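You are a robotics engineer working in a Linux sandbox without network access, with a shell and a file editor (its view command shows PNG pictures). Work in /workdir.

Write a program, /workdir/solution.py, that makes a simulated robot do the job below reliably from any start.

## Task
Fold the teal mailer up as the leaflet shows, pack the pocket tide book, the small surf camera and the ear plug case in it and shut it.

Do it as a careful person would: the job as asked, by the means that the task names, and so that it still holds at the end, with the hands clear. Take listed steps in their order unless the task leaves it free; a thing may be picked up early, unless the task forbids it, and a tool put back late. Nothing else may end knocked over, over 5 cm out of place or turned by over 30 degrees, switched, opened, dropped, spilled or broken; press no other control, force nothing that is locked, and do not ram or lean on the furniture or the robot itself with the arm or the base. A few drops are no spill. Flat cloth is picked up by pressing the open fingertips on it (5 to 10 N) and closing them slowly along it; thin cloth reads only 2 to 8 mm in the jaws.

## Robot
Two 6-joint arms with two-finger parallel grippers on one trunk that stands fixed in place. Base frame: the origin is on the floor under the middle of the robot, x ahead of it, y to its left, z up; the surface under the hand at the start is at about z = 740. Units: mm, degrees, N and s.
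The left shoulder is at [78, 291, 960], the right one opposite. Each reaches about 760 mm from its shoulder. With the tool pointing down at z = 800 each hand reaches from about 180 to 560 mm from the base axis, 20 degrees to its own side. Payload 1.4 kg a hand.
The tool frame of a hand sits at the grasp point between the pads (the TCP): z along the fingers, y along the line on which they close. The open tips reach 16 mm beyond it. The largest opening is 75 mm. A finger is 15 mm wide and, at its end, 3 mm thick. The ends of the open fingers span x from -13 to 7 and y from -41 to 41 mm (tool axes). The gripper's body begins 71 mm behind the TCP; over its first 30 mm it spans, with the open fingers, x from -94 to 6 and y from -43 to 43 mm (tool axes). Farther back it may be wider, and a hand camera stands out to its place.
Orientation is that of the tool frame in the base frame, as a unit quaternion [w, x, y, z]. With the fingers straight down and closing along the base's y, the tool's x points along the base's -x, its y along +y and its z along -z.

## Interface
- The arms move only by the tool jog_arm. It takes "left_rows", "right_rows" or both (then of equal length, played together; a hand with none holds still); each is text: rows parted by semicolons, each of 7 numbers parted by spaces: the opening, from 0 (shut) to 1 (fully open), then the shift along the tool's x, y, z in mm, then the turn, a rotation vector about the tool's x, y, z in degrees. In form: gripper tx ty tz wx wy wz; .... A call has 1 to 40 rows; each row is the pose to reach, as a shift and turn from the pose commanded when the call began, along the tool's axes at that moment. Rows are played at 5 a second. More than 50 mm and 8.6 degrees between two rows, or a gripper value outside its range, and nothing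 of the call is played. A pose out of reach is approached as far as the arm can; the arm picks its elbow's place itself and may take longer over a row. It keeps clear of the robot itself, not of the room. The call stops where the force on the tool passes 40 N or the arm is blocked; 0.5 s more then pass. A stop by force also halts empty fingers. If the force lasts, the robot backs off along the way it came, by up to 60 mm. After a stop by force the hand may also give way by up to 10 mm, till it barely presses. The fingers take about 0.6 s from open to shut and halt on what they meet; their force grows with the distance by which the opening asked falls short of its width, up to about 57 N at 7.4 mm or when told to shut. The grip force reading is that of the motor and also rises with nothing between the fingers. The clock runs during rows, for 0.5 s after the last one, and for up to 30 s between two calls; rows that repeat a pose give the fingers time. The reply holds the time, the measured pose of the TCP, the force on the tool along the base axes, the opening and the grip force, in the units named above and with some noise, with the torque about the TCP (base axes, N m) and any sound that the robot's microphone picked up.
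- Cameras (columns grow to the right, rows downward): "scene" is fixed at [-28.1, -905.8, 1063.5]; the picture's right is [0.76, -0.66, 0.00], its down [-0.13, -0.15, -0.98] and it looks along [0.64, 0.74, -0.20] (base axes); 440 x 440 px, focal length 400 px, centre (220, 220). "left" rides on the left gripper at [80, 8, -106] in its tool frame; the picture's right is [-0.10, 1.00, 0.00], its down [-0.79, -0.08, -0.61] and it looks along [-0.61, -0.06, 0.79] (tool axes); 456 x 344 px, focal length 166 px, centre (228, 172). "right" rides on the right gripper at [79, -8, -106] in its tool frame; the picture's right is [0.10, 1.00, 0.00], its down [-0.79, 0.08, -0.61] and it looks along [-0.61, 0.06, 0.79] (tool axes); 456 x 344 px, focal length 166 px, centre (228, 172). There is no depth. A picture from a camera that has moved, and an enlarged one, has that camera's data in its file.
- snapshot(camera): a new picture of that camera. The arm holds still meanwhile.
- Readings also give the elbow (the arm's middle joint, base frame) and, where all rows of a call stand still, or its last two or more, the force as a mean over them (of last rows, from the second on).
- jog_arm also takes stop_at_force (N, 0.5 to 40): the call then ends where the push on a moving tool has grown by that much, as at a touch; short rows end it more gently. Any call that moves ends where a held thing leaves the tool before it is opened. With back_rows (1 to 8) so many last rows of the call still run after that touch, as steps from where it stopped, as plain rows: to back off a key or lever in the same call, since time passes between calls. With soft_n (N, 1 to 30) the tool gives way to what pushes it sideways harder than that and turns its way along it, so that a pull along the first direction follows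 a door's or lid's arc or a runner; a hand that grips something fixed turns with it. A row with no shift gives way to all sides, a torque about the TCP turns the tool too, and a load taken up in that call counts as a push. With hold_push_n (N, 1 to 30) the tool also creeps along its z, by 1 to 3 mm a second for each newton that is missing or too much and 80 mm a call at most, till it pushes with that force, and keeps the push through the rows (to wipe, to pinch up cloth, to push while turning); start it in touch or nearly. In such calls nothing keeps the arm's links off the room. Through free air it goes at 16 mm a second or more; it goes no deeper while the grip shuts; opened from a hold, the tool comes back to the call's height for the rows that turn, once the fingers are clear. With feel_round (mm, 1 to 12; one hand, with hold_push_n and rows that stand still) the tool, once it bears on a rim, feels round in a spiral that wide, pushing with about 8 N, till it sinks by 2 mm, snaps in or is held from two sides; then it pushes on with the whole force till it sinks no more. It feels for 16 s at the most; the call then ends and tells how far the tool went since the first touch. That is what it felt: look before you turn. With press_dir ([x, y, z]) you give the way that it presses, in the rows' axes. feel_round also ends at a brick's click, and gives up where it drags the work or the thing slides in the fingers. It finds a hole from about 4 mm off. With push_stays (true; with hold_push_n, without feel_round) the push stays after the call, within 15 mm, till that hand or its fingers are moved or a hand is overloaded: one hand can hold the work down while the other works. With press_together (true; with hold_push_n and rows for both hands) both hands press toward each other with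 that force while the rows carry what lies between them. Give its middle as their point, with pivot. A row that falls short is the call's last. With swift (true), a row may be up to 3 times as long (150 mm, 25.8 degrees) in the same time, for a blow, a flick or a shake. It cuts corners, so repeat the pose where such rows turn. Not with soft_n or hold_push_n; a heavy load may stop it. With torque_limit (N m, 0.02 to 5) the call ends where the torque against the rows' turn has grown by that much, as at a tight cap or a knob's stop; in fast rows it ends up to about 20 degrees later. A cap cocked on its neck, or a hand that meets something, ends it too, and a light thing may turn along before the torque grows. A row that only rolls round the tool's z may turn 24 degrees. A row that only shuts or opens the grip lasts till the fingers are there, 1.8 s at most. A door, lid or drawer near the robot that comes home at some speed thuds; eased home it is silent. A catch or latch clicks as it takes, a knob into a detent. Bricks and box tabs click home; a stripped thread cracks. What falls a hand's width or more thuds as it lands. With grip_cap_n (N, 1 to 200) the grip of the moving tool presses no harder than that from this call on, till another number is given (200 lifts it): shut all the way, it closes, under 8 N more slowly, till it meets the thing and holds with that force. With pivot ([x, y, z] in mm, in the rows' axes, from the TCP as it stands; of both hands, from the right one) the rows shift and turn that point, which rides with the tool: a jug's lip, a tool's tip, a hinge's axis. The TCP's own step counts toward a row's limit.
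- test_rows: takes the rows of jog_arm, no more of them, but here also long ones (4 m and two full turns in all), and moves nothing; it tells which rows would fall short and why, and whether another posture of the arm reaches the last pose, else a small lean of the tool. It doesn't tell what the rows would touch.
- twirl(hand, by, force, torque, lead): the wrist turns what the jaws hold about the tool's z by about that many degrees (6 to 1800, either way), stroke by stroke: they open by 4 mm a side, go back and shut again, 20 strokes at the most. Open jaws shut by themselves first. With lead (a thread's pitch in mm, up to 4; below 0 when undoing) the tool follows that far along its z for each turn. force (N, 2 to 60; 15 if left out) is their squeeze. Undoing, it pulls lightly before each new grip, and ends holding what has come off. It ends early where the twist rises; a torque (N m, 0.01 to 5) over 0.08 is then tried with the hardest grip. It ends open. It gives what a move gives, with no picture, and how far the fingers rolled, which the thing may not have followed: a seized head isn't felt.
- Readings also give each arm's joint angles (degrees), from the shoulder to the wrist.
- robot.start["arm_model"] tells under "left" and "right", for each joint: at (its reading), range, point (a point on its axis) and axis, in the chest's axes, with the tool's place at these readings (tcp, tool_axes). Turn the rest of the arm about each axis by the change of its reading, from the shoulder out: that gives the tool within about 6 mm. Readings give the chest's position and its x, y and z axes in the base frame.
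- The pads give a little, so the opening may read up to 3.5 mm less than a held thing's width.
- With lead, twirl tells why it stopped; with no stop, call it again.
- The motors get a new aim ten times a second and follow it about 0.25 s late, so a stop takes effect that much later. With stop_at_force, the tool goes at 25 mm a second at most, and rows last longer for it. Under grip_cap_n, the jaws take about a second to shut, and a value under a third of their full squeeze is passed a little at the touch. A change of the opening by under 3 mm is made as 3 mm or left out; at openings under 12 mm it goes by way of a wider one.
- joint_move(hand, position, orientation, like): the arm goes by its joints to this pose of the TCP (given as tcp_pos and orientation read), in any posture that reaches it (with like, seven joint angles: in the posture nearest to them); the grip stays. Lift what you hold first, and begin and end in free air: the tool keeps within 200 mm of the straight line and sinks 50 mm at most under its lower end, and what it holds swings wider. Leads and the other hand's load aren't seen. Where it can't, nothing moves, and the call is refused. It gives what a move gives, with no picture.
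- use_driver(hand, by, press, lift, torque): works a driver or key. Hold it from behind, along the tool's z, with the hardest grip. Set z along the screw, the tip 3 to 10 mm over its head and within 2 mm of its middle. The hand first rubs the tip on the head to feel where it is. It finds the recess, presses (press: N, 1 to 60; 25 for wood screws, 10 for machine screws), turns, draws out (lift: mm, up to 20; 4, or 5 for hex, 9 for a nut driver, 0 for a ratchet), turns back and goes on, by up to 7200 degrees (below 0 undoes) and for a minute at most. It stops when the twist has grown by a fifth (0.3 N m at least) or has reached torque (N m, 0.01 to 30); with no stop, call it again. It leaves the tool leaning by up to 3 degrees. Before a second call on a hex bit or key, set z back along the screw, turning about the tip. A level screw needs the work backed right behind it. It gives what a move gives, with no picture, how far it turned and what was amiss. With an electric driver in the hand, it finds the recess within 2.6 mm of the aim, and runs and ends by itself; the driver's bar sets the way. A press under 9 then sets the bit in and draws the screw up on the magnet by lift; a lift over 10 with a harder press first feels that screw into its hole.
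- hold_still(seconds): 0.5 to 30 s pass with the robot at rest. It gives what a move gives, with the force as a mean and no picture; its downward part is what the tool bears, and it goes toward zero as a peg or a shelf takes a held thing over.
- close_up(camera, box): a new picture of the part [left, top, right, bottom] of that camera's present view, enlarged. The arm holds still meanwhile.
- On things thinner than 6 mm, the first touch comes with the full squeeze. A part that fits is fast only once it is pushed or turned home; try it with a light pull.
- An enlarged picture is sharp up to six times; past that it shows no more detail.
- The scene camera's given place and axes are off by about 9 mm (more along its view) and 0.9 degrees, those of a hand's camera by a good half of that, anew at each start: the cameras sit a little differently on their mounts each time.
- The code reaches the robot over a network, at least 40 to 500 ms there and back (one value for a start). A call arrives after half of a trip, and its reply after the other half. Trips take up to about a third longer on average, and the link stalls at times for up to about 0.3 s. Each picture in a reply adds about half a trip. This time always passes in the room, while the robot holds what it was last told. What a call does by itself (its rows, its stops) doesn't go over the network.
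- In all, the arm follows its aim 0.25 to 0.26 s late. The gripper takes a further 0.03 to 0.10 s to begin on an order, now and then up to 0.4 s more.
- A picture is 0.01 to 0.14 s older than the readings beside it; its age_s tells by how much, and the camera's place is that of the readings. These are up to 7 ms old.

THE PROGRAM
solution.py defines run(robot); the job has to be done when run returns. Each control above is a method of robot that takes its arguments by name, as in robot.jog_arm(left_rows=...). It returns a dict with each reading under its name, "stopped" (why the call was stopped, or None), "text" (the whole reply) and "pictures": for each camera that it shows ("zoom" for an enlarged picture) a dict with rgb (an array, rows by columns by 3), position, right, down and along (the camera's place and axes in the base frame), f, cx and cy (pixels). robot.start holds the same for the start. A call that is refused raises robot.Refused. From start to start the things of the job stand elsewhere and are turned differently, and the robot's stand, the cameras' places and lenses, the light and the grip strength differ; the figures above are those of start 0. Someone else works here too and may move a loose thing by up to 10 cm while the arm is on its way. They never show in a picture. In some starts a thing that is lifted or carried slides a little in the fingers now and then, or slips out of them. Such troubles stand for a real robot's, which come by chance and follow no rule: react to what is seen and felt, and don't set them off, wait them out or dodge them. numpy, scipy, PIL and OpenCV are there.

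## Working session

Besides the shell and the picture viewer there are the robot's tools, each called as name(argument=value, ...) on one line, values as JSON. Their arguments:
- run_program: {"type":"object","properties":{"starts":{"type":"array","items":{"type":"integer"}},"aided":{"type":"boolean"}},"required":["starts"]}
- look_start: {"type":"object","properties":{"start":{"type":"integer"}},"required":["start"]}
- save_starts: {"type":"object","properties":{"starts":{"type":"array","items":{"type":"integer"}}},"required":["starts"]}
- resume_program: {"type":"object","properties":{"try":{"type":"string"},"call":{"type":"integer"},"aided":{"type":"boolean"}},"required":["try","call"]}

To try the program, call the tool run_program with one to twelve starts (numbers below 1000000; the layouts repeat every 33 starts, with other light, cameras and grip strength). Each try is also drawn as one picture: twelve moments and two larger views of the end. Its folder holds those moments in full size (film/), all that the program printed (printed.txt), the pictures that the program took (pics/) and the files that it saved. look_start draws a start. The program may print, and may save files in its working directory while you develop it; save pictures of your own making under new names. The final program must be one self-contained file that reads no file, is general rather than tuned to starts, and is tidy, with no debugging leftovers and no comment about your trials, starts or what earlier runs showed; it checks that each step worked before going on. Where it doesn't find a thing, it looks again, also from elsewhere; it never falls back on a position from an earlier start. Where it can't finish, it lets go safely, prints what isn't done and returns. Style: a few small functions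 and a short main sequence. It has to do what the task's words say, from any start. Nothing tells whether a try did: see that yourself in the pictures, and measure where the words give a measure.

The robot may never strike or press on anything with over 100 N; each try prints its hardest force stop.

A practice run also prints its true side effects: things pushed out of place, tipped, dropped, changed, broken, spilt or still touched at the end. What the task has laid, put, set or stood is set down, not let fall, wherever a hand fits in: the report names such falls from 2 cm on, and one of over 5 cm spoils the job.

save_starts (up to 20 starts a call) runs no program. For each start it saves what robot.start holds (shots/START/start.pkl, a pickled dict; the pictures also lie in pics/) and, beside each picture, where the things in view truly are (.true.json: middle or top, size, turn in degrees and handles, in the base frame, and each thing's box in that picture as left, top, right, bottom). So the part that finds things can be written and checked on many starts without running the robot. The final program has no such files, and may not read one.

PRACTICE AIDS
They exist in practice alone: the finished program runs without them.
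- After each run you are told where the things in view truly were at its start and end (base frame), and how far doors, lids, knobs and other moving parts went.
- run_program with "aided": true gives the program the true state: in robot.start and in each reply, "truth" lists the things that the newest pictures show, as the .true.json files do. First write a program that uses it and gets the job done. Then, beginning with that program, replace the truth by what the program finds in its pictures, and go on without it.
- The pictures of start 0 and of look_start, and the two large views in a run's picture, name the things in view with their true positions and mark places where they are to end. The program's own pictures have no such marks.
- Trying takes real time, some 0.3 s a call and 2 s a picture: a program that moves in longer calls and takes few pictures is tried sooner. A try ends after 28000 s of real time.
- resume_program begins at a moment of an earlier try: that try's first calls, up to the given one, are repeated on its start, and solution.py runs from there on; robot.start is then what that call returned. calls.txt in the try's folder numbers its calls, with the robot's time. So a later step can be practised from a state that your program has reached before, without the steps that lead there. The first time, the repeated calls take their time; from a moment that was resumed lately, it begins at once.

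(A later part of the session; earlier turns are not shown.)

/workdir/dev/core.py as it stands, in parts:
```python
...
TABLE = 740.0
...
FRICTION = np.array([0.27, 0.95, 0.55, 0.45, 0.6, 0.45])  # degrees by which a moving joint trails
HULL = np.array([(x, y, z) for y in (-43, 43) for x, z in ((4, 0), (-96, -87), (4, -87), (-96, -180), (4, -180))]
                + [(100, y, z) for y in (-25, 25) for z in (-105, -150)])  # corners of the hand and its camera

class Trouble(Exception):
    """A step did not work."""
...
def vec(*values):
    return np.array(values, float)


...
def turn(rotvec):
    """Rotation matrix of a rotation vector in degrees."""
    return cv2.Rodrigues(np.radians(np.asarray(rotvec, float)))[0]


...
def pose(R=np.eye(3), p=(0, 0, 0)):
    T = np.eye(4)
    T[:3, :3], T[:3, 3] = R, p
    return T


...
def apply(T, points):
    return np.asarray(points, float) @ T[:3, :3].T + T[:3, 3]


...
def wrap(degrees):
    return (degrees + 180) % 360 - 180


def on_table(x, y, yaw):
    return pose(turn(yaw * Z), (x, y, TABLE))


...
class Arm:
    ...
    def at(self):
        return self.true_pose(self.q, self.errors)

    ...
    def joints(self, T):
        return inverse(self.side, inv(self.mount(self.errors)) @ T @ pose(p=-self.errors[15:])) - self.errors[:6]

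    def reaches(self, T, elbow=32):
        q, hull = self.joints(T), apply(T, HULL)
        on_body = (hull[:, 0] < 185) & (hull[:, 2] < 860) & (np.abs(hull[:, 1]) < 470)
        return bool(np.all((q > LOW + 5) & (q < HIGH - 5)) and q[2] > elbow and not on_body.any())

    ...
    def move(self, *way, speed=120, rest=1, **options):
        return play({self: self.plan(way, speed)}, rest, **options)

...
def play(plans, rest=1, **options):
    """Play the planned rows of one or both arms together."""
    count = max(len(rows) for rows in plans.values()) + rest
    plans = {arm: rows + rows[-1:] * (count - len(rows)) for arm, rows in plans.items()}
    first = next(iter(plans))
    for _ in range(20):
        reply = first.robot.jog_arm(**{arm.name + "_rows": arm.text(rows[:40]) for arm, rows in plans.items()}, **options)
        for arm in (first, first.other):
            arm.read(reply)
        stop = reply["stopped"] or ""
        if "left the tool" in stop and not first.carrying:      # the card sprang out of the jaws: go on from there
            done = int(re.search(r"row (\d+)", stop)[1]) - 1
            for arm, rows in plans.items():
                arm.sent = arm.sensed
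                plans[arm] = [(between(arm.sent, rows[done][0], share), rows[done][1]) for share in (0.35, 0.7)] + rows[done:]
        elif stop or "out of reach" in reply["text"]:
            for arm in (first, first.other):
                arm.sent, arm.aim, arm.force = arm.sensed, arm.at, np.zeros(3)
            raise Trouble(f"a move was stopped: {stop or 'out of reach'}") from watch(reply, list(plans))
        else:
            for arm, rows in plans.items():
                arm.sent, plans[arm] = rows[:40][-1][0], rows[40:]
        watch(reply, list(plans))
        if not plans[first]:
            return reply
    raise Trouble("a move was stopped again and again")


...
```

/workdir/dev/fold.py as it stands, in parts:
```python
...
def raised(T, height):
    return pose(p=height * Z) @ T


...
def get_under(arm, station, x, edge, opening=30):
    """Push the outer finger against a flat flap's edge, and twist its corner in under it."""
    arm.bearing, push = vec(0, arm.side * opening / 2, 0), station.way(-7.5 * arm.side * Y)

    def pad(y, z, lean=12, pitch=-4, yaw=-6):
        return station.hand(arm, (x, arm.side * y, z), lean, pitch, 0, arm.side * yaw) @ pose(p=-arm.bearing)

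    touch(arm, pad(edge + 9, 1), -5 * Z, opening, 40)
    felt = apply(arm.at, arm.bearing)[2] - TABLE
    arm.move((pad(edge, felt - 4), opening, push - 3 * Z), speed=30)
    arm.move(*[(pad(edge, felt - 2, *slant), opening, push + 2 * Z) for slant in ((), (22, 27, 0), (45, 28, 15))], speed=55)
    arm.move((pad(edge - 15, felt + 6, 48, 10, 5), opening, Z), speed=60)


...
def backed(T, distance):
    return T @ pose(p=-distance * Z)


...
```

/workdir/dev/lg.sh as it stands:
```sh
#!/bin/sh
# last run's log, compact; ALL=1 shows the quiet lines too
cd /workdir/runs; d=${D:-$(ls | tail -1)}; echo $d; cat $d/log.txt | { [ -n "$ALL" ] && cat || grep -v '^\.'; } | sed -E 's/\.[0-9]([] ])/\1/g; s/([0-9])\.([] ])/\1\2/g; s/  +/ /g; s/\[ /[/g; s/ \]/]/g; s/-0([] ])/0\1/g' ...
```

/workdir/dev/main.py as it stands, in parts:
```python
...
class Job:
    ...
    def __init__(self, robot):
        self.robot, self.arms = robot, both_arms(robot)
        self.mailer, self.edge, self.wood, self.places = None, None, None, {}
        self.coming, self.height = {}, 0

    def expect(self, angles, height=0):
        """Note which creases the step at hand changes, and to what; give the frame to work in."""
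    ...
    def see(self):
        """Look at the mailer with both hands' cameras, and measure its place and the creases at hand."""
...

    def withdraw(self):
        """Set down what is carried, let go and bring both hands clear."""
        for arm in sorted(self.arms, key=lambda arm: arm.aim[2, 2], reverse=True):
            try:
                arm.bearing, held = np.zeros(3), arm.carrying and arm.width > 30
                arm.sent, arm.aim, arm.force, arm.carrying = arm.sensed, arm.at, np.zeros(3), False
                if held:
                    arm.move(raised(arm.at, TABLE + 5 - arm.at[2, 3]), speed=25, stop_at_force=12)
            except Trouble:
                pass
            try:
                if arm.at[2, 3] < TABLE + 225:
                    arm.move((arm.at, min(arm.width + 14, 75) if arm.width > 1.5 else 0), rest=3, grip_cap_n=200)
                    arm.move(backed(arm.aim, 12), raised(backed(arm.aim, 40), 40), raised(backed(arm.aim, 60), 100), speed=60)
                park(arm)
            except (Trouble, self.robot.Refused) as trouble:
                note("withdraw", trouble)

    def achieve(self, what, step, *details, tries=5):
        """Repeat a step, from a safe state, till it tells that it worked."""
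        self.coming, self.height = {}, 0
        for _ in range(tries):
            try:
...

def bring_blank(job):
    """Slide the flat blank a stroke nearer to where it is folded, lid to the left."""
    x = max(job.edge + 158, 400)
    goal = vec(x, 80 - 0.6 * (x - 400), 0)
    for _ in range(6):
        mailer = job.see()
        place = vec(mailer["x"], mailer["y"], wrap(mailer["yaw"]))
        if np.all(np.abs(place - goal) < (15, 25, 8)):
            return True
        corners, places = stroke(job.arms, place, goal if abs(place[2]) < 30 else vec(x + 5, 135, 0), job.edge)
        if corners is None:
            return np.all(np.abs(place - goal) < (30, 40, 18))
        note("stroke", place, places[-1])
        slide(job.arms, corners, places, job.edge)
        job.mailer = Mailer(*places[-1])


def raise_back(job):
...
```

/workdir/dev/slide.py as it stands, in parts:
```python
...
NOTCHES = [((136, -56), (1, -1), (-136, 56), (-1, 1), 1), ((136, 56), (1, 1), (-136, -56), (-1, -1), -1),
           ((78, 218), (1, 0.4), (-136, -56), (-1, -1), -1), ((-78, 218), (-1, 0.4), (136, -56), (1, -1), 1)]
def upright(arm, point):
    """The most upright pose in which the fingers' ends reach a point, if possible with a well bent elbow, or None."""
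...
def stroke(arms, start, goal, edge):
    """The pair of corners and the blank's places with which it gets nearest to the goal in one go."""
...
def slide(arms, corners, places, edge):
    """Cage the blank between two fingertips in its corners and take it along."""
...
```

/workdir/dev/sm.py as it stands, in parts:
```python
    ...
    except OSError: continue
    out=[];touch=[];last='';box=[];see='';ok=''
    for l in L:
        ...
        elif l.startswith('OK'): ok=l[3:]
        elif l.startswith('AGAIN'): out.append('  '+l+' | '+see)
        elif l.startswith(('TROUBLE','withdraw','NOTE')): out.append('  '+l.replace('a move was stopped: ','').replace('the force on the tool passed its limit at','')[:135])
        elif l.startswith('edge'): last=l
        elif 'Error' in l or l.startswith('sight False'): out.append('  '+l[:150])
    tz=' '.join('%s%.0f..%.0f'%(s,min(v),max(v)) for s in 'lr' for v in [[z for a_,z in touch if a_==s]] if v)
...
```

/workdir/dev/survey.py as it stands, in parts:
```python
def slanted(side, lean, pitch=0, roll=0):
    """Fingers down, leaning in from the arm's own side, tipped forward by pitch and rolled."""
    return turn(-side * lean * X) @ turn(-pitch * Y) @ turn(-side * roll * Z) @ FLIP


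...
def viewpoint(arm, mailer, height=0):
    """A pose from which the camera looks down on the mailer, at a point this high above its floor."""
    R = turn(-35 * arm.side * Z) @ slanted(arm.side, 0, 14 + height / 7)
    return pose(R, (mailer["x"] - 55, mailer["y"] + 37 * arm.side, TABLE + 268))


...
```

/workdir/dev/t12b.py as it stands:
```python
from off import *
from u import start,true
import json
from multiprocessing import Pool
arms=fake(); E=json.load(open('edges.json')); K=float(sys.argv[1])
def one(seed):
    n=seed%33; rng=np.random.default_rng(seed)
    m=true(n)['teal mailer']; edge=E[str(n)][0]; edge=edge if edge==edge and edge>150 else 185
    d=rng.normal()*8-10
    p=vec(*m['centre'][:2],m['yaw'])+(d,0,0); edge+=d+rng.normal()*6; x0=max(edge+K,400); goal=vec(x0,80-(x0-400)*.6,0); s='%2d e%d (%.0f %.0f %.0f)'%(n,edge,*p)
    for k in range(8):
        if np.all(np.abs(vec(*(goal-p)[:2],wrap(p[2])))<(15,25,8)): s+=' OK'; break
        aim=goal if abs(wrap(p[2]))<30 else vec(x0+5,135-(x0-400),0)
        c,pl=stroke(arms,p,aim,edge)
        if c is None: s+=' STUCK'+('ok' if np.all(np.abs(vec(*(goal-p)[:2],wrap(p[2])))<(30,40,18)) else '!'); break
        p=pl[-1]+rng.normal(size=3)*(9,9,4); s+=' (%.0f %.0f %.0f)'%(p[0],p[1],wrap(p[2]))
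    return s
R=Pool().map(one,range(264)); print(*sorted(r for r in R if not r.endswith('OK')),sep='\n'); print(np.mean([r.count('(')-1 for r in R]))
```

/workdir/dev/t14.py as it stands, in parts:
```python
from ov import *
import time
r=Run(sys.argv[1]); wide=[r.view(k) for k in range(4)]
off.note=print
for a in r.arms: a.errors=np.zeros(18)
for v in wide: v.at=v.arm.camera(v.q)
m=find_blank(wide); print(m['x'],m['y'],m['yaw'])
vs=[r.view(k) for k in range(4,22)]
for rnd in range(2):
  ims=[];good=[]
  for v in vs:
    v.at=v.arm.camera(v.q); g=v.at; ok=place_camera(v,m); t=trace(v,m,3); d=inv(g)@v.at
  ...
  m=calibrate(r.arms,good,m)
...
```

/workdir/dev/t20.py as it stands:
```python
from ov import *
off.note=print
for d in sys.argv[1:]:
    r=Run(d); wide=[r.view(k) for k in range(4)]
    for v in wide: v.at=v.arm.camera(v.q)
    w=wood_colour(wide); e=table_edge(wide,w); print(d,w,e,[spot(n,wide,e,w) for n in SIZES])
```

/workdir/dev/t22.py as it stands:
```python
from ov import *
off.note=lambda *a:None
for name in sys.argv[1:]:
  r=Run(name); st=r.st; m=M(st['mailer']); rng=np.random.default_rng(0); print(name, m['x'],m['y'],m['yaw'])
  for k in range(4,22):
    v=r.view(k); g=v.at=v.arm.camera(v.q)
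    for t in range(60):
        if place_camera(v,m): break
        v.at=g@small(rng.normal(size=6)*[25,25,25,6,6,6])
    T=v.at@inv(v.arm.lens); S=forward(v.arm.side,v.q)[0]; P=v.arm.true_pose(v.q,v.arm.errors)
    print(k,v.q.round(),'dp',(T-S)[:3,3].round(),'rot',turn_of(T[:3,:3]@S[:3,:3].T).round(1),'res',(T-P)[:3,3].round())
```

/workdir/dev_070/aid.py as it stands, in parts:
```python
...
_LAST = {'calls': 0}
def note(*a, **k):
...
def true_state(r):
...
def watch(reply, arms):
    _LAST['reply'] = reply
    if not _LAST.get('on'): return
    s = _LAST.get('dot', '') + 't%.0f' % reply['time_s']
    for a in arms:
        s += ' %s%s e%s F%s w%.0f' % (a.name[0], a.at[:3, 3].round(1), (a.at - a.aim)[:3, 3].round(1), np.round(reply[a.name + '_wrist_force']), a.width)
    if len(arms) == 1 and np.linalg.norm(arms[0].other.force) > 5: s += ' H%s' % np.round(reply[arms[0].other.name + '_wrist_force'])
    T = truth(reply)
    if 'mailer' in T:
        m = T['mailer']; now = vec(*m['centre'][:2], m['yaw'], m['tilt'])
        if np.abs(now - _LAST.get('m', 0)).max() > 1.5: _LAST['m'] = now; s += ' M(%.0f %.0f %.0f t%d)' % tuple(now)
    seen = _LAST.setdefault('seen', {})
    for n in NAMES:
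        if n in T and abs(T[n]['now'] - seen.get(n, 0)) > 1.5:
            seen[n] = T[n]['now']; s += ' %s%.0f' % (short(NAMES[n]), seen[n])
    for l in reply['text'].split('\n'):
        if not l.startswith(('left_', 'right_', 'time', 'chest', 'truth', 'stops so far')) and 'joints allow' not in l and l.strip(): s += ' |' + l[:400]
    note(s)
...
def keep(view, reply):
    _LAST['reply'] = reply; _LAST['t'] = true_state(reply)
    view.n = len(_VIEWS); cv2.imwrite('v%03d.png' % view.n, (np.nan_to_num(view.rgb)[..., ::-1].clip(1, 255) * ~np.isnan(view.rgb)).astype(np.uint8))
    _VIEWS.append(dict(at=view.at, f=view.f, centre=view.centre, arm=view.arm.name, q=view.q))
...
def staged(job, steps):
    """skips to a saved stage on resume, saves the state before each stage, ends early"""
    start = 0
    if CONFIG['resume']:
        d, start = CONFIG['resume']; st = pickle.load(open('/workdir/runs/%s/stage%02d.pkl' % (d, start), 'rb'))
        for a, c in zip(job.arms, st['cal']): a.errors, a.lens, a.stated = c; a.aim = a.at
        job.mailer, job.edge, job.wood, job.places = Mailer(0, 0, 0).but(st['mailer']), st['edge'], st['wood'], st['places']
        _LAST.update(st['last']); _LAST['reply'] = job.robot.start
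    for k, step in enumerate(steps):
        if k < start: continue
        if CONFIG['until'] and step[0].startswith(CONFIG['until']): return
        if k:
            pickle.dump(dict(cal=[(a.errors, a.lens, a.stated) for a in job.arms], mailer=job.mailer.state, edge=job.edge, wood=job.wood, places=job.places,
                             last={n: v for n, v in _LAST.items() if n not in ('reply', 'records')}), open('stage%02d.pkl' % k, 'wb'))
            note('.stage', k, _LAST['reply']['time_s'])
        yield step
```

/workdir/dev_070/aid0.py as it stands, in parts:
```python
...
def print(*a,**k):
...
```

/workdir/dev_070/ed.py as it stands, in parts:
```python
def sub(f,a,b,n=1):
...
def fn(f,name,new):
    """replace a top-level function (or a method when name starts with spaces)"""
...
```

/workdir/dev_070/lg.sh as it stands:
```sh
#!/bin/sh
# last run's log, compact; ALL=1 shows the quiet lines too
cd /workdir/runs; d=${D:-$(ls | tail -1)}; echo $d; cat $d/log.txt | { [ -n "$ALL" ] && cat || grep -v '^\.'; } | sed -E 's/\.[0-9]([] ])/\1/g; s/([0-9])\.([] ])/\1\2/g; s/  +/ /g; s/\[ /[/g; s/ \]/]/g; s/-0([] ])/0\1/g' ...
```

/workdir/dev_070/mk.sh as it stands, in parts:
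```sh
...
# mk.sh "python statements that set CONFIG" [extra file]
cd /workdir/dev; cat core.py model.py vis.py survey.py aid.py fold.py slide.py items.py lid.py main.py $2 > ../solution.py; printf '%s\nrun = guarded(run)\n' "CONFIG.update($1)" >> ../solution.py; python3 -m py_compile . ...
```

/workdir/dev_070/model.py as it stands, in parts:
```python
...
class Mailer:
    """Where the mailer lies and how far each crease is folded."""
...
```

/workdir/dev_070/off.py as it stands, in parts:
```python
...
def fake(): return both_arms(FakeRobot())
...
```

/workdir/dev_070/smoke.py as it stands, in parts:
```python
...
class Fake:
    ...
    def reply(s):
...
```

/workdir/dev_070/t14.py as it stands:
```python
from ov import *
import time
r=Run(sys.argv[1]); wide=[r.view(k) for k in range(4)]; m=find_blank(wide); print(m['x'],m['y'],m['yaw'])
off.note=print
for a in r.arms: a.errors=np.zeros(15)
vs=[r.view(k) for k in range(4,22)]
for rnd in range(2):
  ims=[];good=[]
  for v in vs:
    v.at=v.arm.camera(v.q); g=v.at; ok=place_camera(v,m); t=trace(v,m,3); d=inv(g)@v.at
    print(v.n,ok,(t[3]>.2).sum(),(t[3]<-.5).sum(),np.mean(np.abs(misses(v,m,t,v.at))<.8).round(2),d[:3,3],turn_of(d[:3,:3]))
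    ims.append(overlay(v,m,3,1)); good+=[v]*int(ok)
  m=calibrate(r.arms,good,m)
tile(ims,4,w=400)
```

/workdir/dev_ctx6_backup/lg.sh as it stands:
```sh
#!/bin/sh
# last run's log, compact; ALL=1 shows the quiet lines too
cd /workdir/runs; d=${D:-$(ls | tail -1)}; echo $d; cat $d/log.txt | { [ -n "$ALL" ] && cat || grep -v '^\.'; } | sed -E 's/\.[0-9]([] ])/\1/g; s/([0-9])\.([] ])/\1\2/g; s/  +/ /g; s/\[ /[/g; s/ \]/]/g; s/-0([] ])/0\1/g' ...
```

```bash
cd /workdir/dev; cat > t12c.py <<'E'
from off import *
arms=fake()
for x in (262,250,240,230):
  p=vec(x,6,-79)
  for a,ao,b,bo,s in NOTCHES:
    for corners in (((a,ao),(b,bo)),((b,bo),(a,ao))):
        pts=[apply(on_table(*p),(*(c+13*vec(*o)),1.5)) for c,o in corners]
        U=[upright(arm,q) for arm,q in zip(arms,pts)]
        if pts[0][1]>pts[1][1] and a[0] in (136,-78) and b[1]*b[0]<0: print(x,pts[0][:2],pts[1][:2],[u is not None for u in U])
arm=arms[1]
for yaw in (0,15,30,45,60,-20,-40):
  print(yaw,[ (pitch,int(arm.reaches(T)),int(arm.reaches(raised(T,45)))) for pitch in (-30,-20,-10,0) for T in [pose(turn(yaw*Z)@slanted(-1,0,pitch),(205,-153,741.5))]], arm.joints(T))
E
python3 t12c.py
```

```text
262 [301.3 165.4] [ 222.7 -153.4] [True, True]
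262 [463.7 137.9] [ 222.7 -153.4] [True, True]
250 [289.3 165.4] [ 210.7 -153.4] [True, True]
250 [451.7 137.9] [ 210.7 -153.4] [True, True]
240 [279.3 165.4] [ 200.7 -153.4] [True, False]
240 [441.7 137.9] [ 200.7 -153.4] [True, False]
230 [269.3 165.4] [ 190.7 -153.4] [True, False]
230 [431.7 137.9] [ 190.7 -153.4] [True, False]Traceback (most recent call last):
  File "/workdir/dev/t12c.py", line 12, in <module>
    print(yaw,[ (pitch,int(arm.reaches(T)),int(arm.reaches(raised(T,45)))) for pitch in (-30,-20,-10,0) for T in [pose(turn(yaw*Z)@slanted(-1,0,pitch),(205,-153,741.5))]], arm.joints(T))
                                                                                                                                                                                       ^
NameError: name 'T' is not defined
```

```bash
cd /workdir/dev; cat > p3.py <<'E'
from ed import *
sub('core.py','''HULL = np.array([(x, y, z) for y in (-43, 43) for x, z in ((4, 0), (-96, -87), (4, -87), (-96, -180), (4, -180))]
                + [(100, y, z) for y in (-25, 25) for z in (-105, -150)])  # corners of the hand and its camera''','''HULL = np.array([(0, 0, 0)] + [(x, y, z) for x in (-96, 4) for y in (-43, 43) for z in (-87, -180)]
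                + [(100, y, z) for y in (-25, 25) for z in (-105, -150)])  # corners of the hand and its camera''')
fn('main.py','bring_blank','''def bring_blank(job):
    """Slide the flat blank, stroke by stroke, to where it is folded, lid to the left."""
    ahead = max(job.edge - 248, 0)
    goal, turning = vec(400 + ahead, 80 - 0.6 * ahead, 0), vec(405 + ahead, 135 - ahead, 0)
    for _ in range(6):
        mailer = job.see()
        place = vec(mailer["x"], mailer["y"], wrap(mailer["yaw"]))
        if np.all(np.abs(place - goal) < (18, 25, 8)):
            return True
        corners, places = stroke(job.arms, place, goal if abs(place[2]) < 30 else turning, job.edge)
        if corners is None:
            return np.all(np.abs(place - goal) < (40, 70, 20))
        note("stroke", place, places[-1])
        slide(job.arms, corners, places, job.edge)
        job.mailer = Mailer(*places[-1])
''')
fn('main.py','    withdraw','''    def withdraw(self):
        """Set down what is carried, let go and bring both hands clear, whatever stops a single move."""
        for arm in self.arms:
            arm.sent, arm.aim, arm.force, arm.bearing = arm.sensed, arm.at, np.zeros(3), np.zeros(3)
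            held, arm.carrying = arm.carrying and arm.width > 30, False
            if held:
                self.attempt(arm.move, raised(arm.at, TABLE + 5 - arm.at[2, 3]), speed=25, stop_at_force=12)
        for arm in 2 * sorted(self.arms, key=lambda arm: -arm.at[2, 2]):
            if arm.at[2, 3] < TABLE + 225:
                opening = min(arm.width + 14, 75) if arm.width > 1.5 else 0
                self.attempt(arm.move, (arm.at, opening), rest=3, grip_cap_n=200)
                for back, up in ((12, 0), (28, 40), (20, 60)):
                    self.attempt(arm.move, (raised(backed(arm.at, back), up), opening), speed=60, rest=0)
            self.attempt(park, arm)

    def attempt(self, action, *details, **options):
        """What an action gives, or None where it ran into trouble."""
        try:
            return action(*details, **options)
        except (Trouble, self.robot.Refused) as trouble:
            note("TROUBLE", getattr(action, "__name__", ""), trouble)
''')
fn('main.py','    achieve','''    def achieve(self, what, step, *details):
        """Repeat a step, from a safe state, till it tells that it worked."""
        self.coming, self.height = {}, 0
        for self.tries in range(5):
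            worked = self.attempt(step, self, *details)
            if worked:
                return note("OK", what, "t%.0f" % _LAST["t"])
            note("AGAIN", what)
            if worked is None:
                self.withdraw()
                if self.mailer:
                    self.attempt(self.see)
        raise Trouble(what)
''')
sub('main.py','''        job.mailer = Mailer(*places[-1])
''','''        job.mailer = Mailer(*places[-1])
    return False
''')
sub('main.py','self.coming, self.height = {}, 0\n\n    def expect','self.coming, self.height, self.tries = {}, 0, 0\n\n    def expect')
sub('aid.py',"""    _LAST['reply'] = reply
    if not _LAST.get('on')""","""    _LAST['reply'] = reply; _LAST['t'] = reply['time_s']
    if not _LAST.get('on')""")
sub('aid.py',"_LAST['t'] = true_state(reply)","true_state(reply)")
sub('aid.py',"note('.stage', k, _LAST['reply']['time_s'])","note('.stage', k, _LAST['reply'].get('time_s', _LAST['t'] + 0.35))")
sub('fold.py','(22, 27, 0), (45, 28, 15)','(28, 27, 2), (45, 28, 15)')
sub('survey.py','''    return pose(R, (mailer["x"] - 55, mailer["y"] + 37 * arm.side, TABLE + 268))''','''    x, y = np.clip((mailer["x"], mailer["y"]), (300, -150), (560, 300))
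    return pose(R, (x - 55, y + 37 * arm.side, TABLE + 268))''')
sub('sm.py',"elif l.startswith(('TROUBLE','withdraw','NOTE'))","elif l.startswith(('TROUBLE','NOTE'))")
sub('sm.py',"out.append('  '+l+' | '+see)","(out.append('  '+l+' | '+see) if not prev.startswith('TROUBLE') else 0)")
sub('sm.py',"        elif 'Error' in l or l.startswith('sight False'): out.append('  '+l[:150])","        elif 'Error' in l: out.append('  '+l[:150])\n        prev=l")
sub('sm.py',"see='';ok=''","see='';ok='';prev=''")
sub('core.py','''raise Trouble(f"a move was stopped: {stop or 'out of reach'}")''','''raise Trouble(stop or re.search(r"\\w+ hand out of reach.*", reply["text"])[0])''')
sub('sm.py',".replace('a move was stopped: ','')",".replace(', approached as far as the arm can','')")
E
python3 p3.py; python3 t12b.py 152; ./mk.sh ""
```

```text
 3 e266 (390 125 -108) (432 107 -60) (431 116 5) (401 88 12) STUCKok
10 e256 (440 133 -82) (423 131 4) (395 80 10) STUCKok
19 e247 (490 -9 52) (393 136 11) STUCK!
2.2613636363636362
```

run_program(starts=[0,14,22,7], aided=true)

```text
start 0: the program ran to its end; ended at 697 s after 381 calls; force stops 0; side effects: none; picture: runs/078_start0/film.png
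truly, at the start (base frame, mm): teal mailer middle [510.0, -36.0, 741.0], turned 142.0 degrees; pocket tide book middle [487.0, 432.0, 748.0], turned -22.0 degrees; teal mailer inside top [507.0, -39.0, 743.0], turned 142.0 degrees; small surf camera middle [601.0, -334.0, 752.0], turned -12.0 degrees; ear plug case middle [439.0, 225.0, 749.0], turned 54.0 degrees; teal mailer right lid wing middle [324.0, -106.0, 741.0], turned to 0.0 degrees (shut 90.0, open 0.0); teal mailer right back ear middle [370.0, -34.0, 741.0], turned to 0.0 degrees (shut 90.0, open 0.0); teal mailer lid middle [405.0, -169.0, 741.0], turned to -0.0 degrees (shut 90.0, open 0.0); teal mailer back wall middle [457.0, -103.0, 741.0], turned to -0.0 degrees (shut 90.0, open 0.0); teal mailer tuck flap middle [356.0, -233.0, 741.0], turned to -0.0 degrees (shut 90.0, open 0.0); teal mailer right outer wall middle [413.0, 40.0, 741.0], turned to -0.0 degrees (shut 90.0, open 0.0); teal mailer right wall top middle [386.0, 61.0, 741.0], turned to -0.0 degrees (shut 90.0, open 0.0); teal mailer right inner wall middle [359.0, 82.0, 741.0], turned to 0.0 degrees (shut 90.0, open 0.0); teal mailer left lid wing middle [486.0, -233.0, 741.0], turned to 0.0 degrees (shut 90.0, open 0.0); teal mailer left back ear middle [546.0, -171.0, 741.0], turned to 0.0 degrees (shut 90.0, open 0.0); teal mailer right front ear middle [474.0, 99.0, 741.0], turned to -0.0 degrees (shut 90.0, open 0.0)
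truly, at the end (base frame, mm): teal mailer middle [445.0, 130.0, 742.0], turned -5.0 degrees; pocket tide book middle [407.0, 556.0, 748.0], turned 0.0 degrees; teal mailer inside top [446.0, 134.0, 743.0], turned -5.0 degrees; small surf camera middle [405.0, -346.0, 752.0], turned 89.0 degrees; teal mailer left lid wing middle [350.0, 222.0, 853.0], turned to 0.0 degrees (shut 90.0, open 0.0); teal mailer tuck flap middle [454.0, 236.0, 930.0], turned to 0.8 degrees (shut 90.0, open 0.0); teal mailer lid middle [452.0, 214.0, 853.0], turned to -0.6 degrees (shut 90.0, open 0.0); teal mailer left back ear middle [340.0, 205.0, 769.0], turned to -11.6 degrees (shut 90.0, open 0.0); teal mailer back wall middle [450.0, 192.0, 772.0], turned to 74.8 degrees (shut 90.0, open 0.0); teal mailer left inner wall middle [254.0, 145.0, 741.0], turned to -0.1 degrees (shut 90.0, open 0.0); teal mailer left wall top middle [289.0, 142.0, 741.0], turned to 0.1 degrees (shut 90.0, open 0.0); teal mailer left outer wall middle [323.0, 139.0, 742.0], turned to -0.4 degrees (shut 90.0, open 0.0); teal mailer right lid wing middle [555.0, 206.0, 853.0], turned to -0.1 degrees (shut 90.0, open 0.0); teal mailer right back ear middle [561.0, 187.0, 769.0], turned to -11.7 degrees (shut 90.0, open 0.0); teal mailer left front ear middle [328.0, 55.0, 742.0], turned to 0.1 degrees (shut 90.0, open 0.0); teal mailer front wall middle [439.0, 45.0, 742.0], turned to 0.5 degrees (shut 90.0, open 0.0)
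truly, parts that move: teal mailer right lid wing turns from 90 (shut) to 0 (open) degrees: 0 at the start, -0.1 to 0.1 on the way, -0.1 at the end; teal mailer right back ear turns from 90 (shut) to 0 (open) degrees: 0 at the start, -31.3 to 0.2 on the way, -11.7 at the end; teal mailer lid turns from 90 (shut) to 0 (open) degrees: -0 at the start, -3.8 to 12 on the way, -0.6 at the end; teal mailer back wall turns from 90 (shut) to 0 (open) degrees: -0 at the start, -0 to 147.8 on the way, 74.8 at the end; teal mailer tuck flap turns from 90 (shut) to 0 (open) degrees: -0 at the start, -0.1 to 3.8 on the way, 0.8 at the end; teal mailer right outer wall turns from 90 (shut) to 0 (open) degrees: -0 at the start, -0 to 0.6 on the way, 0.1 at the end; teal mailer right wall top turns from 90 (shut) to 0 (open) degrees: -0 at the start, -0 to 0.6 on the way, 0.5 at the end; teal mailer right inner wall turns from 90 (shut) to 0 (open) degrees: 0 at the start, 0 to 0 on the way, 0 at the end
Not done: raising the front wall, and the steps after it.

start 14: the program ran to its end; ended at 1208 s after 646 calls; force stops 0; side effects: none; picture: runs/078_start14/film.png
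truly, at the start (base frame, mm): teal mailer middle [392.0, 20.0, 741.0], turned -118.0 degrees; pocket tide book middle [580.0, 266.0, 748.0], turned -95.0 degrees; teal mailer inside top [395.0, 19.0, 743.0], turned -118.0 degrees; small surf camera middle [382.0, -236.0, 752.0], turned 124.0 degrees; ear plug case middle [463.0, 360.0, 749.0], turned -7.0 degrees; teal mailer right outer wall middle [335.0, -88.0, 741.0], turned to -0.0 degrees (shut 90.0, open 0.0); teal mailer right wall top middle [319.0, -119.0, 741.0], turned to 0.0 degrees (shut 90.0, open 0.0); teal mailer right inner wall middle [303.0, -149.0, 741.0], turned to 0.0 degrees (shut 90.0, open 0.0); teal mailer right front ear middle [266.0, -39.0, 741.0], turned to -0.0 degrees (shut 90.0, open 0.0); teal mailer right back ear middle [415.0, -117.0, 741.0], turned to 0.0 degrees (shut 90.0, open 0.0); teal mailer front wall middle [316.0, 60.0, 741.0], turned to 0.0 degrees (shut 90.0, open 0.0); teal mailer back wall middle [468.0, -19.0, 741.0], turned to -0.0 degrees (shut 90.0, open 0.0); teal mailer right lid wing middle [494.0, -149.0, 741.0], turned to 0.0 degrees (shut 90.0, open 0.0); teal mailer lid middle [542.0, -58.0, 741.0], turned to -0.0 degrees (shut 90.0, open 0.0); teal mailer left front ear middle [369.0, 158.0, 741.0], turned to -0.0 degrees (shut 90.0, open 0.0); teal mailer left outer wall middle [449.0, 129.0, 741.0], turned to -0.0 degrees (shut 90.0, open 0.0)
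truly, at the end (base frame, mm): teal mailer middle [426.0, 60.0, 741.0], turned -88.0 degrees; pocket tide book middle [428.0, 568.0, 748.0], turned -179.0 degrees; teal mailer inside top [430.0, 60.0, 743.0], turned -88.0 degrees; small surf camera middle [350.0, -331.0, 752.0], turned 91.0 degrees; ear plug case middle [332.0, 565.0, 749.0], turned -13.0 degrees; teal mailer left lid wing middle [477.0, 165.0, 857.0], turned to 0.9 degrees (shut 90.0, open 0.0); teal mailer left wall top middle [423.0, 148.0, 805.0], turned to 88.9 degrees (shut 90.0, open 0.0); teal mailer left front ear middle [393.0, 147.0, 772.0], turned to 89.5 degrees (shut 90.0, open 0.0); teal mailer left outer wall middle [423.0, 151.0, 773.0], turned to 89.6 degrees (shut 90.0, open 0.0); teal mailer left inner wall middle [423.0, 144.0, 774.0], turned to 90.5 degrees (shut 90.0, open 0.0); teal mailer left back ear middle [453.0, 149.0, 772.0], turned to 89.5 degrees (shut 90.0, open 0.0); teal mailer tuck flap middle [481.0, 62.0, 937.0], turned to 0.4 degrees (shut 90.0, open 0.0); teal mailer front wall middle [372.0, 58.0, 773.0], turned to 89.8 degrees (shut 90.0, open 0.0); teal mailer right lid wing middle [484.0, -41.0, 857.0], turned to 0.9 degrees (shut 90.0, open 0.0); teal mailer lid middle [481.0, 62.0, 857.0], turned to -0.3 degrees (shut 90.0, open 0.0); teal mailer right wall top middle [429.0, -27.0, 805.0], turned to 90.0 degrees (shut 90.0, open 0.0)
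truly, parts that move: teal mailer right outer wall turns from 90 (shut) to 0 (open) degrees: -0 at the start, -0 to 90.4 on the way, 89.6 at the end; teal mailer right wall top turns from 90 (shut) to 0 (open) degrees: 0 at the start, 0 to 99.6 on the way, 90 at the end; teal mailer right inner wall turns from 90 (shut) to 0 (open) degrees: 0 at the start, -0.1 to 106.8 on the way, 89.8 at the end; teal mailer right front ear turns from 90 (shut) to 0 (open) degrees: -0 at the start, -20.3 to 152.4 on the way, 89.5 at the end; teal mailer right back ear turns from 90 (shut) to 0 (open) degrees: 0 at the start, -32.4 to 145.4 on the way, 89.5 at the end; teal mailer front wall turns from 90 (shut) to 0 (open) degrees: 0 at the start, 0 to 143.8 on the way, 89.8 at the end; teal mailer back wall turns from 90 (shut) to 0 (open) degrees: -0 at the start, -0 to 148.1 on the way, 89.7 at the end; teal mailer right lid wing turns from 90 (shut) to 0 (open) degrees: 0 at the start, -0.5 to 1.3 on the way, 0.9 at the end
Not done: folding the right inner wall, and the steps after it.

start 22: the program ran to its end; ended at 605 s after 357 calls; force stops 0; side effects: none; picture: runs/078_start22/film.png
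truly, at the start (base frame, mm): teal mailer middle [420.0, 56.0, 741.0], turned -75.0 degrees; pocket tide book middle [670.0, 356.0, 748.0], turned 61.0 degrees; teal mailer inside top [424.0, 57.0, 743.0], turned -75.0 degrees; small surf camera middle [629.0, -203.0, 752.0], turned -35.0 degrees; ear plug case middle [448.0, 497.0, 749.0], turned 91.0 degrees; teal mailer right front ear middle [367.0, -73.0, 741.0], turned to -0.0 degrees (shut 90.0, open 0.0); teal mailer front wall middle [338.0, 34.0, 741.0], turned to -0.0 degrees (shut 90.0, open 0.0); teal mailer left inner wall middle [371.0, 241.0, 741.0], turned to 0.0 degrees (shut 90.0, open 0.0); teal mailer left wall top middle [380.0, 208.0, 741.0], turned to 0.0 degrees (shut 90.0, open 0.0); teal mailer left front ear middle [310.0, 142.0, 741.0], turned to -0.0 degrees (shut 90.0, open 0.0); teal mailer left outer wall middle [389.0, 175.0, 741.0], turned to -0.0 degrees (shut 90.0, open 0.0); teal mailer right outer wall middle [451.0, -62.0, 741.0], turned to -0.0 degrees (shut 90.0, open 0.0); teal mailer right wall top middle [460.0, -96.0, 741.0], turned to 0.0 degrees (shut 90.0, open 0.0); teal mailer right inner wall middle [469.0, -129.0, 741.0], turned to 0.0 degrees (shut 90.0, open 0.0); teal mailer left back ear middle [473.0, 185.0, 741.0], turned to 0.0 degrees (shut 90.0, open 0.0); teal mailer right back ear middle [530.0, -30.0, 741.0], turned to 0.0 degrees (shut 90.0, open 0.0)
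truly, at the end (base frame, mm): teal mailer middle [453.0, 105.0, 741.0], turned -14.0 degrees; pocket tide book middle [501.0, 565.0, 748.0], turned 2.0 degrees; teal mailer inside top [454.0, 109.0, 743.0], turned -14.0 degrees; small surf camera middle [420.0, -329.0, 752.0], turned 90.0 degrees; ear plug case middle [405.0, 561.0, 749.0], turned 63.0 degrees; teal mailer left lid wing middle [374.0, 216.0, 852.0], turned to 0.0 degrees (shut 90.0, open 0.0); teal mailer tuck flap middle [479.0, 215.0, 928.0], turned to 0.7 degrees (shut 90.0, open 0.0); teal mailer left back ear middle [360.0, 194.0, 770.0], turned to -2.9 degrees (shut 90.0, open 0.0); teal mailer lid middle [474.0, 192.0, 852.0], turned to -0.3 degrees (shut 90.0, open 0.0); teal mailer left inner wall middle [266.0, 151.0, 742.0], turned to -0.0 degrees (shut 90.0, open 0.0); teal mailer left wall top middle [300.0, 143.0, 742.0], turned to 0.1 degrees (shut 90.0, open 0.0); teal mailer left outer wall middle [334.0, 134.0, 742.0], turned to 0.0 degrees (shut 90.0, open 0.0); teal mailer back wall middle [468.0, 167.0, 772.0], turned to 72.5 degrees (shut 90.0, open 0.0); teal mailer right lid wing middle [573.0, 168.0, 852.0], turned to 0.1 degrees (shut 90.0, open 0.0); teal mailer left front ear middle [325.0, 50.0, 742.0], turned to 0.2 degrees (shut 90.0, open 0.0); teal mailer right back ear middle [576.0, 142.0, 770.0], turned to -2.9 degrees (shut 90.0, open 0.0)
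truly, parts that move: teal mailer right front ear turns from 90 (shut) to 0 (open) degrees: -0 at the start, -0 to 0.2 on the way, 0.1 at the end; teal mailer front wall turns from 90 (shut) to 0 (open) degrees: -0 at the start, -0 to 1.3 on the way, 1.1 at the end; teal mailer left inner wall turns from 90 (shut) to 0 (open) degrees: 0 at the start, 0 to 0 on the way, -0 at the end; teal mailer left wall top turns from 90 (shut) to 0 (open) degrees: 0 at the start, 0 to 0.3 on the way, 0.1 at the end; teal mailer left front ear turns from 90 (shut) to 0 (open) degrees: -0 at the start, -0 to 0.2 on the way, 0.2 at the end; teal mailer left outer wall turns from 90 (shut) to 0 (open) degrees: -0 at the start, -0 to 0.3 on the way, 0 at the end; teal mailer right outer wall turns from 90 (shut) to 0 (open) degrees: -0 at the start, -0.1 to 0.1 on the way, 0 at the end; teal mailer right wall top turns from 90 (shut) to 0 (open) degrees: 0 at the start, 0 to 0.6 on the way, 0.3 at the end
Not done: raising the front wall, and the steps after it.

start 7: the program ran to its end; ended at 560 s after 286 calls; force stops 0; side effects: none; picture: runs/078_start7/film.png
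truly, at the start (base frame, mm): teal mailer middle [384.0, -16.0, 741.0], turned -21.0 degrees; pocket tide book middle [490.0, 318.0, 748.0], turned -153.0 degrees; teal mailer inside top [386.0, -12.0, 743.0], turned -21.0 degrees; small surf camera middle [338.0, -390.0, 752.0], turned -108.0 degrees; ear plug case middle [346.0, 307.0, 749.0], turned -91.0 degrees; teal mailer left lid wing middle [348.0, 179.0, 741.0], turned to 0.0 degrees (shut 90.0, open 0.0); teal mailer front wall middle [354.0, -96.0, 741.0], turned to 0.0 degrees (shut 90.0, open 0.0); teal mailer right front ear middle [459.0, -134.0, 741.0], turned to -0.0 degrees (shut 90.0, open 0.0); teal mailer tuck flap middle [473.0, 217.0, 741.0], turned to -0.0 degrees (shut 90.0, open 0.0)
truly, at the end (base frame, mm): teal mailer middle [404.0, 155.0, 741.0], turned -3.0 degrees; pocket tide book middle [443.0, 571.0, 748.0], turned -178.0 degrees; teal mailer inside top [404.0, 159.0, 743.0], turned -3.0 degrees; small surf camera middle [338.0, -390.0, 752.0], turned -108.0 degrees; ear plug case middle [343.0, 568.0, 749.0], turned -91.0 degrees; teal mailer tuck flap middle [409.0, 260.0, 930.0], turned to 0.2 degrees (shut 90.0, open 0.0); teal mailer left lid wing middle [305.0, 243.0, 853.0], turned to 0.0 degrees (shut 90.0, open 0.0); teal mailer lid middle [408.0, 239.0, 853.0], turned to -0.6 degrees (shut 90.0, open 0.0); teal mailer left back ear middle [296.0, 225.0, 769.0], turned to -10.5 degrees (shut 90.0, open 0.0); teal mailer back wall middle [407.0, 217.0, 772.0], turned to 75.1 degrees (shut 90.0, open 0.0); teal mailer right lid wing middle [511.0, 234.0, 853.0], turned to -0.3 degrees (shut 90.0, open 0.0); teal mailer left outer wall middle [282.0, 160.0, 742.0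], turned to 0.0 degrees (shut 90.0, open 0.0); teal mailer left wall top middle [247.0, 162.0, 742.0], turned to -0.1 degrees (shut 90.0, open 0.0); teal mailer left inner wall middle [213.0, 163.0, 741.0], turned to -0.1 degrees (shut 90.0, open 0.0); teal mailer right back ear middle [518.0, 216.0, 769.0], turned to -10.7 degrees (shut 90.0, open 0.0); teal mailer left front ear middle [289.0, 76.0, 742.0], turned to 0.1 degrees (shut 90.0, open 0.0)
truly, parts that move: teal mailer left lid wing turns from 90 (shut) to 0 (open) degrees: 0 at the start, 0 to 0 on the way, 0 at the end; teal mailer front wall turns from 90 (shut) to 0 (open) degrees: 0 at the start, 0 to 3.6 on the way, 0.6 at the end; teal mailer right front ear turns from 90 (shut) to 0 (open) degrees: -0 at the start, -0 to 0.4 on the way, 0.3 at the end; teal mailer tuck flap turns from 90 (shut) to 0 (open) degrees: -0 at the start, -0 to 3.9 on the way, 0.2 at the end; teal mailer left back ear turns from 90 (shut) to 0 (open) degrees: 0 at the start, -28.6 to 0 on the way, -10.5 at the end; teal mailer lid turns from 90 (shut) to 0 (open) degrees: -0 at the start, -4.1 to 12.3 on the way, -0.6 at the end; teal mailer left inner wall turns from 90 (shut) to 0 (open) degrees: -0 at the start, -0.1 to -0 on the way, -0.1 at the end; teal mailer left wall top turns from 90 (shut) to 0 (open) degrees: -0 at the start, -0.1 to 0.1 on the way, -0.1 at the end
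Not done: raising the front wall, and the steps after it.
```

```bash
cd /workdir/dev; python3 sm.py 78 | cut -c1-170; D=078_start7 ALL=1 W=150 ./lg.sh 400 | grep -A16 "OK raising the back"
```

```text
078_start0 -> raising the back wall t378 | l4..4 r4..5 | 
  TROUBLE set_aside the case was not between the jaws
  AGAIN raising the front wall | see (474 57 10) err(-2 -0 0) fr1/-2 ba86/86
  AGAIN raising the front wall | see (474 61 13) err(-2 -0 -0) fr0/-2 ba85/85
  AGAIN raising the front wall | see (475 64 15) err(-2 -0 -0) fr1/-2 ba84/85
  AGAIN raising the front wall | see (475 67 17) err(-2 1 -0) fr1/-1 ba84/85
  TROUBLE raise_front right hand out of reach: row 10 (row 10: the arm would meet the other arm; short by 5 mm and 0 degrees)
  ?see (442 132 -5) err(-0 -43 7) fr0/94 ba75/65 after raising the back wall t37
078_start14 -> folding the left inner wall t816 | l3..4 r4..7 | 
  TROUBLE set_aside stopped in row 9 (right hand): the held thing left the tool; the commanded pose is now the measured one
  AGAIN raising the front wall | see (407 81 -0) err(1 1 -0) fr0/0 ba86/85
  ?see (427 93 -89) err(2 -0 -1) fr85/133 ba83/83 after raising the front wall t4
  TROUBLE roll_inner stopped in row 15 (right hand): the arm was blocked; the commanded pose is now the measured one
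  ?see (436 87 -92) err(-2 0 -0) Ro90/106 ba88/90 after folding the left inner wa
  TROUBLE roll_inner the tabs of a side wall did not click
  ?see (437 79 -91) err(-1 1 -0) Ro90/131 ba88/90 after folding the left inner wa
  TROUBLE roll_inner the tabs of a side wall did not click
  ?see (433 68 -90) err(-1 2 -0) Ro90/132 ba88/90 after folding the left inner wa
  TROUBLE roll_inner the tabs of a side wall did not click
  ?see (431 59 -90) err(-1 1 -0) Ro90/132 ba88/90 after folding the left inner wa
  TROUBLE roll_inner the tabs of a side wall did not click
  ?see (426 48 -89) err(-1 2 -0) Ro90/107 ba90/90 after folding the left inner wa
078_start22 -> raising the back wall t388 | l6..9 r0..4 | 
  ?see (468 41 -8) err(16 13 0) after setting the camera aside 
  ?see (458 33 -4) err(22 9 0) after setting the camera aside 
  ?see (447 31 -4) err(25 11 -0) after setting the camera aside 
  ?see (448 30 -4) err(8 9 -0) ba83/82 after placing the blank t312
  TROUBLE raise_front right hand out of reach: row 8 (row 8: the arm would meet the other arm; short by 5 mm and 5 degrees)
  ?see (422 85 -24) err(-20 -39 2) fr0/87 ba72/62 after raising the back wall t38
  AGAIN raising the front wall | see (422 85 -24) err(1 1 -0) fr0/-1 ba72/71
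  TROUBLE raise_front stopped in row 17 (right hand): the arm was blocked (hand on something outside); the commanded pose is now the meas
  TROUBLE raise_front stopped in row 6 (right hand): the arm was blocked (hand on something outside); the commanded pose is now the measu
  TROUBLE raise_front stopped in row 7 (right hand): the arm was blocked (hand on something outside); the commanded pose is now the measu
  ?see (436 100 -15) err(7 10 1) fr1/3 ba72/73 after raising the back wall t38
078_start7 -> raising the back wall t249 | l2..6 r4..5 | 
  AGAIN raising the front wall | see (415 81 -0) err(2 -0 -1) fr1/0 ba85/84
  TROUBLE raise_front right hand out of reach: row 9 (row 9: the arm would meet the other arm; short by 5 mm and 5 degrees)
  TROUBLE move right hand out of reach: row 1 (row 1: the arm would meet the other arm; short by 20 mm and 2 degrees)
  TROUBLE move right hand out of reach: row 1 (row 1: the arm would meet the other arm; short by 17 mm and 1 degrees)
  TROUBLE move right hand out of reach: row 1 (row 1: the arm would meet the other arm; short by 18 mm and 1 degrees)
  AGAIN raising the front wall | see (406 117 -4) err(3 1 0) fr1/1 ba76/75
  AGAIN raising the front wall | see (410 123 -0) err(2 1 0) fr1/1 ba76/76
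  TROUBLE raise_front right hand out of reach: row 8 (row 8: the arm would meet the other arm; short by 3 mm and 3 degrees)
  TROUBLE move right hand out of reach: row 1 (row 1: the arm would meet the other arm; short by 12 mm and 1 degrees)
  TROUBLE move right hand out of reach: row 1 (row 1: the arm would meet the other arm; short by 16 mm and 1 degrees)
  TROUBLE move right hand out of reach: row 1 (row 1: the arm would meet the other arm; short by 18 mm and 1 degrees)
OK raising the back wall t249
.stage 6 249.4
.t252 l[320 256 995] e[1 0 0] F[2 2 1] w0
.t256 l[373 92 803] e[0 2 0] F[-3 2 0] w0
.t258 l[373 97 753] e[-1 1 0] F[-1 -1 2] w0
.t260 l[369 96 745] e[-6 0 1] F[-3 3 19] w0
 touch left -14 4.4
.t264 r[429 -33 789] e[2 2 4] F[-2 0 0] w0 H[-3 2 20]
.t266 r[425 -36 753] e[-1 0 -1] F[-2 -1 1] w30 H[-3 2 20]
.t268 r[424 -37 747] e[-2 -1 3] F[-3 -1 9] w30 H[-3 2 19]
 touch right -5 4.0
.t270 r[426 -25 749] e[-1 1 5] F[-5 -10 5] w31 H[-3 2 19]
.t274 r[438 3 792] e[7 34 39] F[-1 -1 4] w30 H[-1 1 20] M(422 93 1 t0) ba85
.t277 r[434 -15 766] e[3 1 4] F[-2 -1 1] w30 H[-2 3 20]
.t280 r[433 44 816] e[0 14 11] F[-2 0 2] w30 H[-2 3 20]
.t284 r[434 70 760] e[-3 -4 -7] F[-2 -3 5] w30 H[-3 4 20]
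.t295 r[434 70 760] e[-3 -4 -7] F[-2 -4 7] w30 H[-2 3 20]
```

```bash
cd /workdir/runs; for d in 078_*; do stat -c '%y' $d/v000.png $d/log.txt $d/film.png | cut -c12-19 | tr '\n' ' '; echo $d; done; cd ../dev; D=078_start22 W=250 ./lg.sh 400 | head -8; python3 t22.py 078_start22 2>&1 | tail -1; sed -i 's/range(4,22)/range(6,24)/' t22.py t14.py; sed -i 's/range(4)/range(6)/' t14.py t20.py;  python3 t22.py 078_start22 | sed -E 's/\. /  /g; s/\.\]/]/g; s/ +/ /g'
```

```text
06:11:14 06:18:35 00:00:00 078_start0
06:11:14 06:24:48 00:00:00 078_start14
06:11:13 06:17:24 00:00:00 078_start22
06:11:14 06:17:10 00:00:00 078_start7
078_start22
sight [-2 -2 3] [0 0 0 0]
sight [0 2 0] [0 0 0 0]
calibration 18 [0 -1 0 2 0 0 0 0 -2 0 0 0 0 0 0 3 2 -4] [0 0 0 6 2 -1 0 0 -2 0 0 0 0 0 0 2 0 0] [2 1 0 0 0 0]
calibration 18 [0 -1 0 2 0 0 0 0 -2 0 0 0 0 0 0 3 2 -4] [0 0 0 6 2 -1 0 0 -2 0 0 0 0 0 0 2 0 0] [2 1 0 0 0 0]
 spot book 0.65
 spot case 0.90
 spot camera 0.61
21 [ 18.  37. 123. -31.  41.  52.] dp [ -8.  -7. -18.] rot [-3.5  3.8 -1.4] res [-0.  1.  0.]
078_start22 402.52600542160127 51.71606153090213 -75.92224776439743
6 [25 28 78 72 89 24] dp [-18 4 8] rot [ 1.2 1.2 -1.7] res [ 1 -1 1]
7 [ 23 22 106 24 77 30] dp [-21 6 -2] rot [ 1.6 1.3 -1.4] res [-0 1 -1]
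8 [ 29 22 98 38 102 -23] dp [-18 5 2] rot [ 1.1 1.2 -1.2] res [-1 -1 -1]
9 [ 24 37 73 63 77 -75] dp [-14 2 5] rot [ 0 1.8 -1.1] res [-2 -2 0]
10 [ 12 38 82 45 42 -67] dp [-11 4 1] rot [-0.5 2.1 -0.8] res [ 2 2 -0]
11 [ 10 44 76 64 49 -36] dp [-11 1 4] rot [-0.3 1.4 -0.1] res [ 4 -2 -1]
12 [ -5 34 119 4 27 18] dp [-16 0 2] rot [ 0.1 1.6 -0.5] res [0 1 1]
13 [14 31 99 41 56 42] dp [-22 -0 5] rot [ 2 0.1 -1 ] res [-3 -3 0]
14 [28 28 60 79 88 -7] dp [-20 11 4] rot [ 0.4 1 -1.5] res [-2 4 -0]
15 [41 47 48 79 90 40] dp [-17 -26 -1] rot [-4.6 2.5 1 ] res [-0 0 -0]
16 [40 37 82 29 86 45] dp [-15 -20 -14] rot [-6.4 2.8 -0.1] res [-0 3 -0]
17 [ 45 44 63 55 107 -7] dp [-12 -28 -2] rot [-5.8 3.2 0.9] res [ 2 1 -0]
18 [ 40 55 42 68 79 -59] dp [-14 -27 -5] rot [-5.4 3.8 0.6] res [-1 1 0]
19 [ 29 48 68 34 49 -44] dp [-14 -22 -16] rot [-4.1 3.4 -0.2] res [-1 -2 -1]
20 [ 28 52 62 55 50 -13] dp [-15 -18 -5] rot [-3.8 3.6 1.1] res [2 2 1]
21 [ 18 37 123 -31 41 52] dp [ -8 -7 -18] rot [-3.5 3.8 -1.4] res [-0 1 0]
22 [33 39 84 36 61 62] dp [-16 -19 -10] rot [-4.3 1.7 0.1] res [-1 -2 1]
23 [44 42 37 77 93 9] dp [-14 -34 -8] rot [-4.9 3 1.1] res [-0 -5 -1]
```

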